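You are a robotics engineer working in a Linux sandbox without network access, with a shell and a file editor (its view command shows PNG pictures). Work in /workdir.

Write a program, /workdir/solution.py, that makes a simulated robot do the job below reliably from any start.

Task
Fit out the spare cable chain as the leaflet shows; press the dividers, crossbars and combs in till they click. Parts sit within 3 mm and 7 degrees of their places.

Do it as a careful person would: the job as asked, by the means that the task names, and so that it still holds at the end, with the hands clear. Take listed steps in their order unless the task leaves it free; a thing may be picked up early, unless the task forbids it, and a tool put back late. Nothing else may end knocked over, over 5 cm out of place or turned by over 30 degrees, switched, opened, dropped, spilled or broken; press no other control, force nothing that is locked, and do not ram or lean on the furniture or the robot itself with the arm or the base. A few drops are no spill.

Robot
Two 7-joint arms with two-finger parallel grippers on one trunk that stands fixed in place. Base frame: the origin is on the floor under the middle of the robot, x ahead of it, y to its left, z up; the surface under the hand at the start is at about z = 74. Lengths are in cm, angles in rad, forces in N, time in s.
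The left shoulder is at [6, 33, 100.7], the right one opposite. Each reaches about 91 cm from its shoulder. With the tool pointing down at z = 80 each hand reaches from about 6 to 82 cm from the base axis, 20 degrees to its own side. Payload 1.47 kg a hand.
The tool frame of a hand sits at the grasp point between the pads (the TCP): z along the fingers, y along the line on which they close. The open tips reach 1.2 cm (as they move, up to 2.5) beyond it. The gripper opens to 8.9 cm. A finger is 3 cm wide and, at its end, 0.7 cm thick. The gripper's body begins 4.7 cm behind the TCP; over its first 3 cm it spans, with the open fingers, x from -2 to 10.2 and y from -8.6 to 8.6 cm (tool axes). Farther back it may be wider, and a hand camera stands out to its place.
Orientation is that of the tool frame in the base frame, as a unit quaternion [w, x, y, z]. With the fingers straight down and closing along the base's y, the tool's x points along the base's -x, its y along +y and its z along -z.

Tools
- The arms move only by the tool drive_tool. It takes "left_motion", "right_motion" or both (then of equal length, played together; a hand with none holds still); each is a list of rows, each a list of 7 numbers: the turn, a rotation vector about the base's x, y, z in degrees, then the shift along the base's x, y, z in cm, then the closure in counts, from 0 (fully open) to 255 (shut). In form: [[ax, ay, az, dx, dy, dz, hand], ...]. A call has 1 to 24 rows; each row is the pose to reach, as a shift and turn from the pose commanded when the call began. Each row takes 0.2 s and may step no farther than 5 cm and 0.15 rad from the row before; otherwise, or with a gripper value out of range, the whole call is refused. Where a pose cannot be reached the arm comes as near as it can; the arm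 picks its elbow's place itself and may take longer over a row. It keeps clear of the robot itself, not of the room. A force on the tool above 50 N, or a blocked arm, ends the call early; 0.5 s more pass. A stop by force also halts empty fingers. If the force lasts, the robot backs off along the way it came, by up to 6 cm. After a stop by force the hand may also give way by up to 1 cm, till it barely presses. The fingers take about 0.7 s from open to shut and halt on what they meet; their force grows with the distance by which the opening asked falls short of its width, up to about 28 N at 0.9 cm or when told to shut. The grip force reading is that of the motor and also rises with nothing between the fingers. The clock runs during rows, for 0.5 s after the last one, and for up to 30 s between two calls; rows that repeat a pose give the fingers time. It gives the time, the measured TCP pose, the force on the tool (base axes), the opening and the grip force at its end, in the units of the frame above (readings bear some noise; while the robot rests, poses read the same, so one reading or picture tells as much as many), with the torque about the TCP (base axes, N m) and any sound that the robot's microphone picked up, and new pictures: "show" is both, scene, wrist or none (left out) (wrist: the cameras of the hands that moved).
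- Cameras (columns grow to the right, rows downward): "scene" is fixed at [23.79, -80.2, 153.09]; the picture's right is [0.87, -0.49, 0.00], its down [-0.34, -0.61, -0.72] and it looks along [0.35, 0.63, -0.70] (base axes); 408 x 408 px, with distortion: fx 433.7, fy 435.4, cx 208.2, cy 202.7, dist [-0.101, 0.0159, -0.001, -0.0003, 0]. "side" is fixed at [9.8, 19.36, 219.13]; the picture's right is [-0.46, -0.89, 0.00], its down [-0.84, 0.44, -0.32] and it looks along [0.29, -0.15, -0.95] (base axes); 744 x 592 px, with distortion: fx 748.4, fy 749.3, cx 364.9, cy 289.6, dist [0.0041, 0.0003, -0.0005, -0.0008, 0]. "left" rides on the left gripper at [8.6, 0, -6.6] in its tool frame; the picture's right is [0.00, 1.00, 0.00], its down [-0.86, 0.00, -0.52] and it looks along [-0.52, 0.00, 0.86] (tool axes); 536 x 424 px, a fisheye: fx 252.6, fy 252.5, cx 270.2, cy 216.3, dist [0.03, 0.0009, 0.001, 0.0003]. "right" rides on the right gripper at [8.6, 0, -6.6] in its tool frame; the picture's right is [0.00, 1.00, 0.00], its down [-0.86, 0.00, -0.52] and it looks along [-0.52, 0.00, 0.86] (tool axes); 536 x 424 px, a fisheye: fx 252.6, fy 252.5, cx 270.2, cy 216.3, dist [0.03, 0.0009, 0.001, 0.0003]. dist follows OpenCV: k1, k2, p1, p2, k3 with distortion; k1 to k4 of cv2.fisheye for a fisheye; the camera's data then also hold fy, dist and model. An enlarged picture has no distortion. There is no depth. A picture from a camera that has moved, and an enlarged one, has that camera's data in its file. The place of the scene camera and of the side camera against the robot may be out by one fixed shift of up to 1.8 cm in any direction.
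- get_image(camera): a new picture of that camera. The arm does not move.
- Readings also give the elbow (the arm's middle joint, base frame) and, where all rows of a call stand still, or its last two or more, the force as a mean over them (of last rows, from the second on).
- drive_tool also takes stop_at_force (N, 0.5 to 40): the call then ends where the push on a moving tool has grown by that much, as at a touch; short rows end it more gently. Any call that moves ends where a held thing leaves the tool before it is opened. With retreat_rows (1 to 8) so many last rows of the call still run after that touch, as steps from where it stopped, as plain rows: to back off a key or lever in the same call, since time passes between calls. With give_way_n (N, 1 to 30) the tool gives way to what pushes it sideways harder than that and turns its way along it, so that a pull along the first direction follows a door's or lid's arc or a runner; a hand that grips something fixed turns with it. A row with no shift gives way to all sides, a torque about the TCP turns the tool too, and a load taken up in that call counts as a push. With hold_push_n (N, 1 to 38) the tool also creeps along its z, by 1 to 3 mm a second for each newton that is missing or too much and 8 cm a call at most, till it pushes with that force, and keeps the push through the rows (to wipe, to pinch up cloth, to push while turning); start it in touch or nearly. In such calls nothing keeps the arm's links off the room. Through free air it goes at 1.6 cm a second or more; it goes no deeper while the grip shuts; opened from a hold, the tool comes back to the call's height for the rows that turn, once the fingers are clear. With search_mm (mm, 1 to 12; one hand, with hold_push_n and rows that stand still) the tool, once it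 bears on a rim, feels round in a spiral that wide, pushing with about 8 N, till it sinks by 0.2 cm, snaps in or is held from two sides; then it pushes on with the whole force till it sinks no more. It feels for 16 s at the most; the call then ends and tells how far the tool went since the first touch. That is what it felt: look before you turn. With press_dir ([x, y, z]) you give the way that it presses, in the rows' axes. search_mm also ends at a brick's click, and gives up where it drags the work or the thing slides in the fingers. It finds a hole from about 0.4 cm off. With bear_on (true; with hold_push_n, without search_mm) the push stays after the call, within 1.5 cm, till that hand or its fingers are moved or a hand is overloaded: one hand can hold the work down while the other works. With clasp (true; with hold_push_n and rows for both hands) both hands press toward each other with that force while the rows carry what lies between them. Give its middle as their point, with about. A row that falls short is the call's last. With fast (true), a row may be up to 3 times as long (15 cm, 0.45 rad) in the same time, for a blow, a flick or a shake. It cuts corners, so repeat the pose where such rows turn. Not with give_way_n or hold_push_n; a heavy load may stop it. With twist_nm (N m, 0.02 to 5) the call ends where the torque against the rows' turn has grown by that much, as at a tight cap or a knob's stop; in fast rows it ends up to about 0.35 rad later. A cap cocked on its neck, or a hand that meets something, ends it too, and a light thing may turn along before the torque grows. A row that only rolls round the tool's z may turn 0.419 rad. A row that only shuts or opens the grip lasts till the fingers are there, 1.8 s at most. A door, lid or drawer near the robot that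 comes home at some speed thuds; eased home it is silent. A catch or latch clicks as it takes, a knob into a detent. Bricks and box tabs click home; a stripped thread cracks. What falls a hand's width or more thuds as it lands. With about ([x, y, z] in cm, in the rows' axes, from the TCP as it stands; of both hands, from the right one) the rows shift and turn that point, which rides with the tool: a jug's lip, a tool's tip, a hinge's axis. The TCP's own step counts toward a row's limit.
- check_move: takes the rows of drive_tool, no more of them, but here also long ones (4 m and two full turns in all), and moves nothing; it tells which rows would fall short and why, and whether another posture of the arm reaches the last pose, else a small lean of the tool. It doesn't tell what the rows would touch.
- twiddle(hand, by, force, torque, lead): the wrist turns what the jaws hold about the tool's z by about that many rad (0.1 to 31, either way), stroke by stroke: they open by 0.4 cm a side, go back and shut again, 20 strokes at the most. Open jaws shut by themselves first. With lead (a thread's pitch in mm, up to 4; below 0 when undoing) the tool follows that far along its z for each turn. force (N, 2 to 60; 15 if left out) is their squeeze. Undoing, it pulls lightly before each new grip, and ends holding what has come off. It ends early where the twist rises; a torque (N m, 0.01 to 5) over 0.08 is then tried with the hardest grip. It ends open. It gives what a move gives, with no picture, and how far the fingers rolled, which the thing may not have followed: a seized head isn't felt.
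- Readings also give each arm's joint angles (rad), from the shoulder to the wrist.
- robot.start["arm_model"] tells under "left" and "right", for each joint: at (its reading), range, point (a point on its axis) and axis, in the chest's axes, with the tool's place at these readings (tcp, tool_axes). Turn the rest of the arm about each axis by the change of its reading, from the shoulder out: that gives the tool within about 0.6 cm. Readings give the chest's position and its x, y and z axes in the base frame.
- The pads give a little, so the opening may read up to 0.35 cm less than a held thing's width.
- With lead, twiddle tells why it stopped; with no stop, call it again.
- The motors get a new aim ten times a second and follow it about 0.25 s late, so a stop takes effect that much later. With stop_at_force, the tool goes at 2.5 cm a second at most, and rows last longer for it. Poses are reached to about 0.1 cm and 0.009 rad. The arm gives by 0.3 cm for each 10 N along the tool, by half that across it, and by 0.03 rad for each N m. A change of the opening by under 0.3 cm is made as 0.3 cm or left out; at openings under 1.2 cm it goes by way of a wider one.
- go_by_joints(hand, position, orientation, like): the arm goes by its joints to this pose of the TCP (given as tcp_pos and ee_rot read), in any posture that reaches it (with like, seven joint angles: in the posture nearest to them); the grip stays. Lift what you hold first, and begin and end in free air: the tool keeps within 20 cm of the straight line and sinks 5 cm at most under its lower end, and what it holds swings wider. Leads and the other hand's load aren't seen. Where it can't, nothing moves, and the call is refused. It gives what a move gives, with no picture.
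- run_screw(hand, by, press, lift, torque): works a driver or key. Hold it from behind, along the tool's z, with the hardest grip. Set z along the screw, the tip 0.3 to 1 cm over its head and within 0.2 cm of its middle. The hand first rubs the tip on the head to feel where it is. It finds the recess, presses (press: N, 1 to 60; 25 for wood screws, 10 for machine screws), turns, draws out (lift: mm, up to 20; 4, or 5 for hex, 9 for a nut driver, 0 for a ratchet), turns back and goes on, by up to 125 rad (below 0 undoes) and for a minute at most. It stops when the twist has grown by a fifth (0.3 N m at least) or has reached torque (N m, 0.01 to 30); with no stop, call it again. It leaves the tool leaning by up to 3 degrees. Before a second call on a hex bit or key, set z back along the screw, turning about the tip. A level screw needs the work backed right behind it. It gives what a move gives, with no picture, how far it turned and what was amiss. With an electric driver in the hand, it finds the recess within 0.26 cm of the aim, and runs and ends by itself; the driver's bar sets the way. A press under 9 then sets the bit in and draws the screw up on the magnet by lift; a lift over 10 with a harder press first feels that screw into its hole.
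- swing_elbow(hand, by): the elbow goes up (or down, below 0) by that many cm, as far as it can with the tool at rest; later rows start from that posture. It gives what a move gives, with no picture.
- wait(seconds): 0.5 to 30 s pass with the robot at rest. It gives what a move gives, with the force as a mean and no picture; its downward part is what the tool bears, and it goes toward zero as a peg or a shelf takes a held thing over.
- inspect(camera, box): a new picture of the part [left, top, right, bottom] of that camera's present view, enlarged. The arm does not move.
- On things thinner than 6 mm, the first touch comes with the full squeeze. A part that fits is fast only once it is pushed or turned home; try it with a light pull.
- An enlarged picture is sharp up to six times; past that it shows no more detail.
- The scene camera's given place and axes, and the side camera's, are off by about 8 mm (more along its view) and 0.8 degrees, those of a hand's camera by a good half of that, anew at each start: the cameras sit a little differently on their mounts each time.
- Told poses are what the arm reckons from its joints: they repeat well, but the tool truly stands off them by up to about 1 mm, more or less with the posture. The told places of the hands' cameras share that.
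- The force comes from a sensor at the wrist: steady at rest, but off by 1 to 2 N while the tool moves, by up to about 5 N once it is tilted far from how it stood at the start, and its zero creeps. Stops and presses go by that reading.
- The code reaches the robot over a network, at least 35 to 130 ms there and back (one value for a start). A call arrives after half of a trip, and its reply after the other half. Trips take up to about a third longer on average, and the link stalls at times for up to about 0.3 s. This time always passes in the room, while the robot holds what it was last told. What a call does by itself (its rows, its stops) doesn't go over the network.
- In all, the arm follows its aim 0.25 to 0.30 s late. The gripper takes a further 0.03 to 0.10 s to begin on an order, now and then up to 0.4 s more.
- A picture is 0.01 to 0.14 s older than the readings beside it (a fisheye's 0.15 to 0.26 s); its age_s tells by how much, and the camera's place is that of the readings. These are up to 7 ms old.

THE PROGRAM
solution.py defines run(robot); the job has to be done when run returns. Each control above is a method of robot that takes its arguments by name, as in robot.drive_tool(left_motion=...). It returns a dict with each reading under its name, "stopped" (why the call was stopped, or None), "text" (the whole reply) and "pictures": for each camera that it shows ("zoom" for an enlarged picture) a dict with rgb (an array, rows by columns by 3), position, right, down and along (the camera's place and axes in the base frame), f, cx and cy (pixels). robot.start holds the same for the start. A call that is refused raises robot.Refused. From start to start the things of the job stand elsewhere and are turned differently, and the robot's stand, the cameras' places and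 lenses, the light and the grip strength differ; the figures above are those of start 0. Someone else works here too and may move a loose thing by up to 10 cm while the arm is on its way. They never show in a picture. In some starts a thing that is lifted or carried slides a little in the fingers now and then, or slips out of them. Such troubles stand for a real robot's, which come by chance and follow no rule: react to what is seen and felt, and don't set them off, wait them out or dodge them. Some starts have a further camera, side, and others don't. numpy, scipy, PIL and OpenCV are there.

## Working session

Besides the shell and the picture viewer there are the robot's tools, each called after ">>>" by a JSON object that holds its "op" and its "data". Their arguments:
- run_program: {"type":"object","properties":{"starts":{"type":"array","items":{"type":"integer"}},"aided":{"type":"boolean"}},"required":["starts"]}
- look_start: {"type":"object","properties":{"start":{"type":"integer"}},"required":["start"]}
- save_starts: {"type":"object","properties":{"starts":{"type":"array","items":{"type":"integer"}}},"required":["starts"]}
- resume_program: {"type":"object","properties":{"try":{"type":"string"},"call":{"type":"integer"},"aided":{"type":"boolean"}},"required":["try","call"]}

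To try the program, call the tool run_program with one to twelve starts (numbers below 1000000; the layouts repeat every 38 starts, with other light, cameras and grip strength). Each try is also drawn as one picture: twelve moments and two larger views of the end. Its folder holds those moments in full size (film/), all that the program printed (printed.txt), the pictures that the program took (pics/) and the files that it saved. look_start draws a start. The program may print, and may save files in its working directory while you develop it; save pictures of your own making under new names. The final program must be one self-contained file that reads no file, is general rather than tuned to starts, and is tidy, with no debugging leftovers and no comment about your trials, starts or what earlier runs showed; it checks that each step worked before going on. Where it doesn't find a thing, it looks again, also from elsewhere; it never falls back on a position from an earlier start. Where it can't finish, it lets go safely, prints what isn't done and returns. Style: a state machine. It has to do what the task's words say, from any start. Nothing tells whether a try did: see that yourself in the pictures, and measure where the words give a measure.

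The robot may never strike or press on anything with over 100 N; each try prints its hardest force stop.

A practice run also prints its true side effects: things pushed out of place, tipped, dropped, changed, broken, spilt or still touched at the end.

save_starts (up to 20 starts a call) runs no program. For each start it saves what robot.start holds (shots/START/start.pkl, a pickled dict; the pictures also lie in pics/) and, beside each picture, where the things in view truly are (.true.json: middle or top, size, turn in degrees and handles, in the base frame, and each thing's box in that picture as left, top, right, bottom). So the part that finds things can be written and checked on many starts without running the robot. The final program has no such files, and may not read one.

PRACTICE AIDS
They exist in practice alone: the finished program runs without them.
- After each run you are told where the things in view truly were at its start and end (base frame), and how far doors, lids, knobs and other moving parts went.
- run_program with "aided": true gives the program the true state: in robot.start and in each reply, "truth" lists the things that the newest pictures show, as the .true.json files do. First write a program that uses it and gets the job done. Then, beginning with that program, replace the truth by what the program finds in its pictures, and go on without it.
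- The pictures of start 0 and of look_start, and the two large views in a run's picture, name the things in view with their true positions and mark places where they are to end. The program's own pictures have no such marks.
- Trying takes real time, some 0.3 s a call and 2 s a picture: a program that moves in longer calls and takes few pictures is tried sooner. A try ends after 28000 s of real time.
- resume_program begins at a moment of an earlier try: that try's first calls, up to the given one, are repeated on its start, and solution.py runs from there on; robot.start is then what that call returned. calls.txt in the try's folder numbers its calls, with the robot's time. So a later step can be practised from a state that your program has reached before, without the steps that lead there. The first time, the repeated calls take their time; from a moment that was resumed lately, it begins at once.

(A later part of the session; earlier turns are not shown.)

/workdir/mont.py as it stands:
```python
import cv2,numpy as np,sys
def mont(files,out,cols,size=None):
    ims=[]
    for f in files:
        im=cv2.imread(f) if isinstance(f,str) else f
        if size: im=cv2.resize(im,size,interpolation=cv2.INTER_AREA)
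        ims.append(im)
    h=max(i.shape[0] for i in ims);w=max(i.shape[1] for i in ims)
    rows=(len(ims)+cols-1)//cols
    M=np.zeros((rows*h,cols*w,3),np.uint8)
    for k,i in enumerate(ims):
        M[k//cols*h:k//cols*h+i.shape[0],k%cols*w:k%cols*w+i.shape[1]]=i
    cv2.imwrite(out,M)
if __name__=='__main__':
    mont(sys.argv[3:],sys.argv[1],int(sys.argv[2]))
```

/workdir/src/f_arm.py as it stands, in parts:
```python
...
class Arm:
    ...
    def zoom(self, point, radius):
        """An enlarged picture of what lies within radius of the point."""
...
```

```bash
cd /workdir; cat dv.py; cat t4.py; cat t.py; ls runs | tail -20; ls shots | head -50
```

```text
import glob,pickle,json,time,os,sys
os.environ['OMP_NUM_THREADS']=os.environ['OPENBLAS_NUM_THREADS']='1'
for _f in sorted(glob.glob('/workdir/src/*.py')): exec(compile(open(_f).read(),_f,'exec'))
np.set_printoptions(precision=3,suppress=True,linewidth=200)
from mont import mont
def getv(s):
    S=pickle.load(open(sorted(glob.glob(f'/workdir/runs/*_start{s}/survey.pkl'))[-1],'rb'))
    for v in S['views']: v['pic']['rgb']=cv2.imdecode(v['pic']['rgb'],1)
    return S
STARTS=[2,4,7,10,12,19,20,23,24,25,29,33]
def overlay(v,items,gamma=.7,scale=1):
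    im=np.ascontiguousarray((255*(v.rgb/255)**gamma).astype(np.uint8)[...,::-1])
    if scale!=1: im=cv2.resize(im,None,fx=scale,fy=scale,interpolation=cv2.INTER_CUBIC)
    for sh,T in items:
        p,n,o=edge_samples(sh,T,v,3000)
        for u,oo in zip(v.project(apply(T,p)),o):
            u=np.round((u+.5)*scale-.5).astype(int); im[u[1],u[0]]=(0,255,0) if oo else (0,0,255)
            if scale>2: im[u[1]:u[1]+2,u[0]:u[0]+2]=(0,255,0) if oo else (0,0,255)
    return im
def bind(solids,pts):
    C=np.vstack(solids); off=np.cumsum([0]+[len(s) for s in solids])
    I=np.array([(off[k]+i,off[k]+j) for k,s in enumerate(solids) for i,j in itertools.combinations(range(len(s)),2)])
    A=C[I[:,0]];B=C[I[:,1]];D=B-A;L=(D*D).sum(1)+1e-12
    t=((pts[:,None]-A)*D).sum(2)/L
    d=np.linalg.norm(pts[:,None]-A-np.clip(t,0,1)[...,None]*D,axis=2)+1e-5*np.sqrt(L)
    k=d.argmin(1); t=t[np.arange(len(k)),k]
    base=A[k]+t[:,None]*D[k]
    return I[k],t,pts-base
def mounts(S):
    M={}
    for h in HANDS:
        D=[d for d in S['views'] if d['kind']=='f' and d['hand']==h and d['w']>1]
        V=[View(d['pic']['rgb'],d['pic']['f'],(d['pic']['cx'],d['pic']['cy']),MOUNT) for d in D]
        M[h]=calibrate(V,[d['w'] for d in D])
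    return M
def tiles(S,M,upper=True):
    V=[]
    for d in S['views']:
        if d['kind']=='t' and (not upper or d['box'][1]<100):
            p=d['pic']; v=View(p['rgb'],p['f'],(p['cx'],p['cy']),d['T']@M[d['hand']],gripper(d['T'],d['w'])); v.hand=d['hand']; V.append(v)
    for h in HANDS:
        w=table_colour([v.rgb for v in V if v.hand==h])
        for v in V:
            if v.hand==h: v.white=w
    return V
NAMES={'divider':'chain divider','shelf':'chain shelf','crossbar':'chain crossbar','comb':'tie comb','leaflet':'cable chain leaflet'}
def compare(W,truth,verbose=False):
    out=[]; used=set()
    for t in W.things:
        c=[(np.linalg.norm((np.array(u['centre'])-t.place)[:3 if t.kind.rests else 2]),i) for i,u in enumerate(truth) if u['name']==NAMES.get(t.kind.name,t.kind.name)]
        d,i=min(c) if c else (99,None); u=truth[i] if c else {}
        if d<1.5: used.add(i)
        dt=np.abs(angle((t.T@t.shape.alike)[:,:3,2],Z)-u.get('tilt',0)).min()
        if verbose or d>(.35 if t.kind.rests else .7) or dt>7 or getattr(t,'score',1)<.6: out.append('%s %s d%.2f tilt %d/%d sc%.2f'%(t.kind.name,t.place.round(1),d,angle(t.T[:3,2],Z),u.get('tilt',0),getattr(t,'score',0)))
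    out+=['MISS %s %s %d'%(u['name'],u['centre'],u['tilt']) for i,u in enumerate(truth) if i not in used and u['centre'][0]>XMIN]
    return out
XMIN=0
def showthings(W,V,things,n=2,size=220,scale=14):
    ims=[]
    for t in things:
        cuts=W.best_views(V,t.shape,t.T,scale,n,t)
        for c in cuts+cuts[:1]*(n-len(cuts)):
            k=size/c.size.max(); im=overlay(c,[(t.shape,t.T)],.9,k); cv2.putText(im,'%.2f'%getattr(t,'score',0),(2,14),0,.5,(255,0,255),1); ims.append(im[:size,:size])
    return ims
def unpack(d):
    T,w=d['tool'][:2]; v=View(cv2.imdecode(d['rgb'],1),d['f'],d['centre'],d['T'],gripper(T,w),d['white']); v.tool=d['tool']; return v
def get2(s):
    S=pickle.load(open(sorted(glob.glob(f'/workdir/runs/*_start{s}/survey2.pkl'))[-1],'rb')); return [unpack(d) for d in S['views']],S['truth'],S['start']
class FakeLink:
    def __init__(s): s.readings=pickle.load(open('/workdir/shots/0/start.pkl','rb'))
def fakearms():
    L=FakeLink(); return [Arm(L,h) for h in HANDS]
def loadworld(s):
    ch,th=pickle.load(open(f'/workdir/worlds/{s}.pkl','rb')); W=World(); W.chain=ch; K={k.name:k for k in PARTS+FIXTURES}
    W.things=[Thing(K[n],T) for n,T in th]; return W
exec(open('dv.py').read())
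A=fakearms(); t0=time.time()
if len(sys.argv)==2:
    for k,ps in PINCHES.items(): print(k.name,[len(p.grasps[0]) for p in ps],time.time()-t0)
def inchain(W,t): p=apply(inverse(W.chain),t.place); return abs(p[0])<5.5 and abs(p[1])<21
for s in map(int,sys.argv[1:]):
    W=loadworld(s); print('==',s,W.chain[:2,3].round(1))
    def plan(t,seats):
        t0=time.time(); P=Planner(W,A,t,seats); p=P.pick()
        if p is None or len(sys.argv)==2 or p.sequel=='lay' or p.cost>7: print(' ',t.kind.name,t.place.round(1),'in' if inchain(W,t) else '',p and '%s %s pinch%d cost %.1f gap %.1f tilt %.0f bite %.2f'%(p.arm.hand,p.sequel,PINCHES[t.kind].index(p.pinch),p.cost,p.opening-p.pinch.width,angle((t.T@p.grasp)[:3,2],-Z),p.pinch.rate(p.grasp[None])[0][0]),'%.1fs'%(time.time()-t0))
        if p is None or p.cost>11.5:
            t0=time.time(); d=P.drag(); print('      drag',d and (d[0].hand,d[2].round(1),'tilt %.0f'%angle(d[1][:3,2],-Z)),'%.1fs'%(time.time()-t0))
    for t in sorted([t for t in W.things if t.kind in PARTS and inchain(W,t)],key=lambda t:-t.place[2]):
        plan(t,[]); t.T=shift(0,200,0)@t.T
    for k in (DIVIDERS,SHELVES,CROSSBARS,COMBS):
        for t,seat in zip(W.of(k),SEATS[k]):
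            if t.place[1]<100: plan(t,[seat])
            t.T=W.chain@seat
exec(open('dv.py').read())
DEBUG=len(sys.argv)==2
for s in map(int,sys.argv[1:]):
    V,truth,st=get2(s); t0=time.time(); W=World(); W.update(V)
    print(s,'%.1fs'%(time.time()-t0),None if W.chain is None else (*W.chain[:3,3].round(2).tolist(),np.degrees(untwist(W.chain)[2]).round(2).item()),len(W.things),'|',' | '.join(compare(W,truth)))
    pickle.dump((W.chain,[(t.kind.name,t.T) for t in W.things]),open(f'worlds/{s}.pkl','wb'))
    if DEBUG: mont([cv2.resize(v.rgb[...,::-1],None,fx=.42,fy=.42,interpolation=cv2.INTER_AREA) for v in V],'v/a.png',8)
007_start13
008_start13
009_start13
009_start26
009_start6
010_start13
011_start0
012_start10
012_start12
012_start19
012_start2
012_start20
012_start23
012_start24
012_start25
012_start29
012_start33
012_start4
012_start7
013_start0
0
1
10
11
12
13
14
15
16
17
18
19
2
20
21
22
23
24
25
26
27
28
29
3
30
31
32
33
34
35
36
37
4
5
6
7
8
9
```

View /workdir/start0/pics/000_side.png

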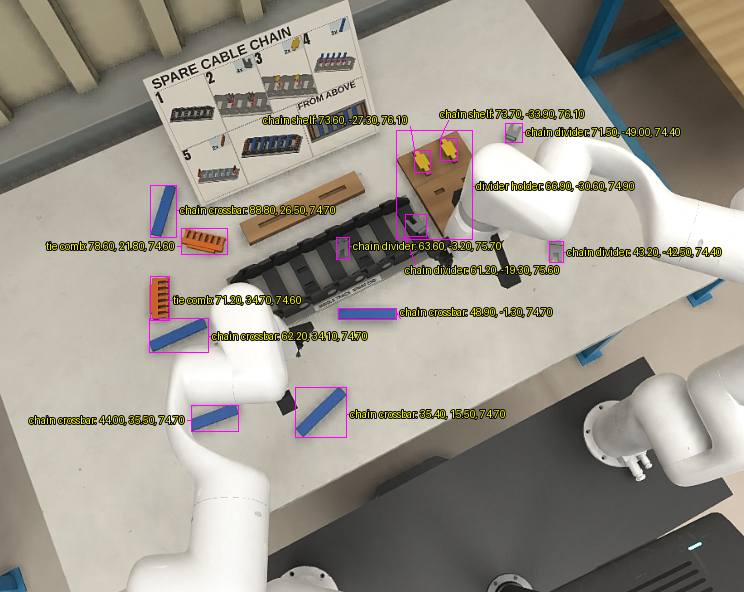

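```bash
cd /workdir; ls runs/013_start0 runs/013_start0/pics | head -40; head -12 runs/013_start0/calls.txt | cut -c1-200; head -20 runs/013_start0/log.txt; du -sh runs; df -h . | tail -1; python -c "
import cv2,glob
for f in sorted(glob.glob('runs/013_start0/pics/*zoom.png'))[:7]: print(f,cv2.imread(f).shape)"; cat mont.py
```

```text
runs/013_start0:
calls.txt
film
film.png
log.txt
pics
printed.txt
solution.py
survey2.pkl

runs/013_start0/pics:
000_left.json
000_left.png
000_right.json
000_right.png
000_scene.json
000_scene.png
000_side.json
000_side.png
006_zoom.json
006_zoom.png
010_zoom.json
010_zoom.png
013_zoom.json
013_zoom.png
014_zoom.json
014_zoom.png
015_zoom.json
015_zoom.png
016_zoom.json
016_zoom.png
020_zoom.json
020_zoom.png
021_zoom.json
021_zoom.png
025_zoom.json
025_zoom.png
026_zoom.json
026_zoom.png
029_zoom.json
1 3.3 s go_by_joints
2 7.0 s go_by_joints
3 8.4 s drive_tool
4 9.5 s wait
5 9.6 s inspect
6 11.1 s drive_tool
7 12.2 s wait
8 12.3 s inspect
9 13.7 s drive_tool
10 14.8 s wait
11 15.0 s inspect
12 15.1 s inspect
strain [0.02] [[-0.16 -0.58 -0.06  2.47 -0.03  1.25 -0.2 ]]
#1 3 go_by r 0  [35.98, -40.04, 99.98] F [0.0, 0.1, 0.3] w 8.88 0.1 
strain [0.01] [[-0.18  0.36 -0.02  1.38  0.04  1.25 -0.2 ]]
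#2 7 go_by l 0  [66.59, 44.06, 105.15] F [-0.1, -0.1, -0.5] w 8.88 0.0 
#3 8 drive l 2  [66.54, 43.97, 105.13] F [0.0, -0.1, -0.6] w 2.57 0.0 
#5 pic left [200, 240, 340, 380]
#6 11 drive l 2  [66.54, 43.97, 105.12] F [-0.1, 0.2, -0.5] w 5.68 0.0 
#8 pic left [180, 215, 360, 395]
#9 14 drive l 2  [66.54, 43.97, 105.12] F [0.1, -0.2, -0.6] w 8.88 0.1 
#11 pic left [120, 250, 250, 380]
#12 pic left [290, 250, 420, 380]
cal True [ 0.01 -0.   -0.    0.33 -0.22  0.29]
#13 pic left [75, 20, 295, 240]
#14 pic left [245, 20, 465, 240]
strain [0.02] [[ 0.31  0.4   0.03  1.31 -0.07  1.28  0.35]]
#15 18 go_by l 0  [65.51, 14.12, 105.15] F [-0.1, 0.0, -0.5] w 8.88 0.0 
#17 pic left [75, 20, 295, 240]
#18 pic left [245, 20, 465, 240]
strain [0.03] [[ 0.38 -0.5   0.17  2.3   0.    1.2   0.54]]
#19 22 go_by l 0  [37.6, 13.96, 105.13] F [0.2, -0.2, -0.6] w 8.88 0.0 
749M	runs
/dev/vda        252G  2.4G   79G   3% /
runs/013_start0/pics/006_zoom.png (536, 536, 3)
runs/013_start0/pics/010_zoom.png (536, 536, 3)
runs/013_start0/pics/013_zoom.png (536, 536, 3)
runs/013_start0/pics/014_zoom.png (536, 536, 3)
runs/013_start0/pics/015_zoom.png (536, 536, 3)
runs/013_start0/pics/016_zoom.png (536, 536, 3)
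runs/013_start0/pics/020_zoom.png (536, 536, 3)
import cv2,numpy as np,sys
def mont(files,out,cols,size=None):
    ims=[]
    for f in files:
        im=cv2.imread(f) if isinstance(f,str) else f
        if size: im=cv2.resize(im,size,interpolation=cv2.INTER_AREA)
        ims.append(im)
    h=max(i.shape[0] for i in ims);w=max(i.shape[1] for i in ims)
    rows=(len(ims)+cols-1)//cols
    M=np.zeros((rows*h,cols*w,3),np.uint8)
    for k,i in enumerate(ims):
        M[k//cols*h:k//cols*h+i.shape[0],k%cols*w:k%cols*w+i.shape[1]]=i
    cv2.imwrite(out,M)
if __name__=='__main__':
    mont(sys.argv[3:],sys.argv[1],int(sys.argv[2]))
```

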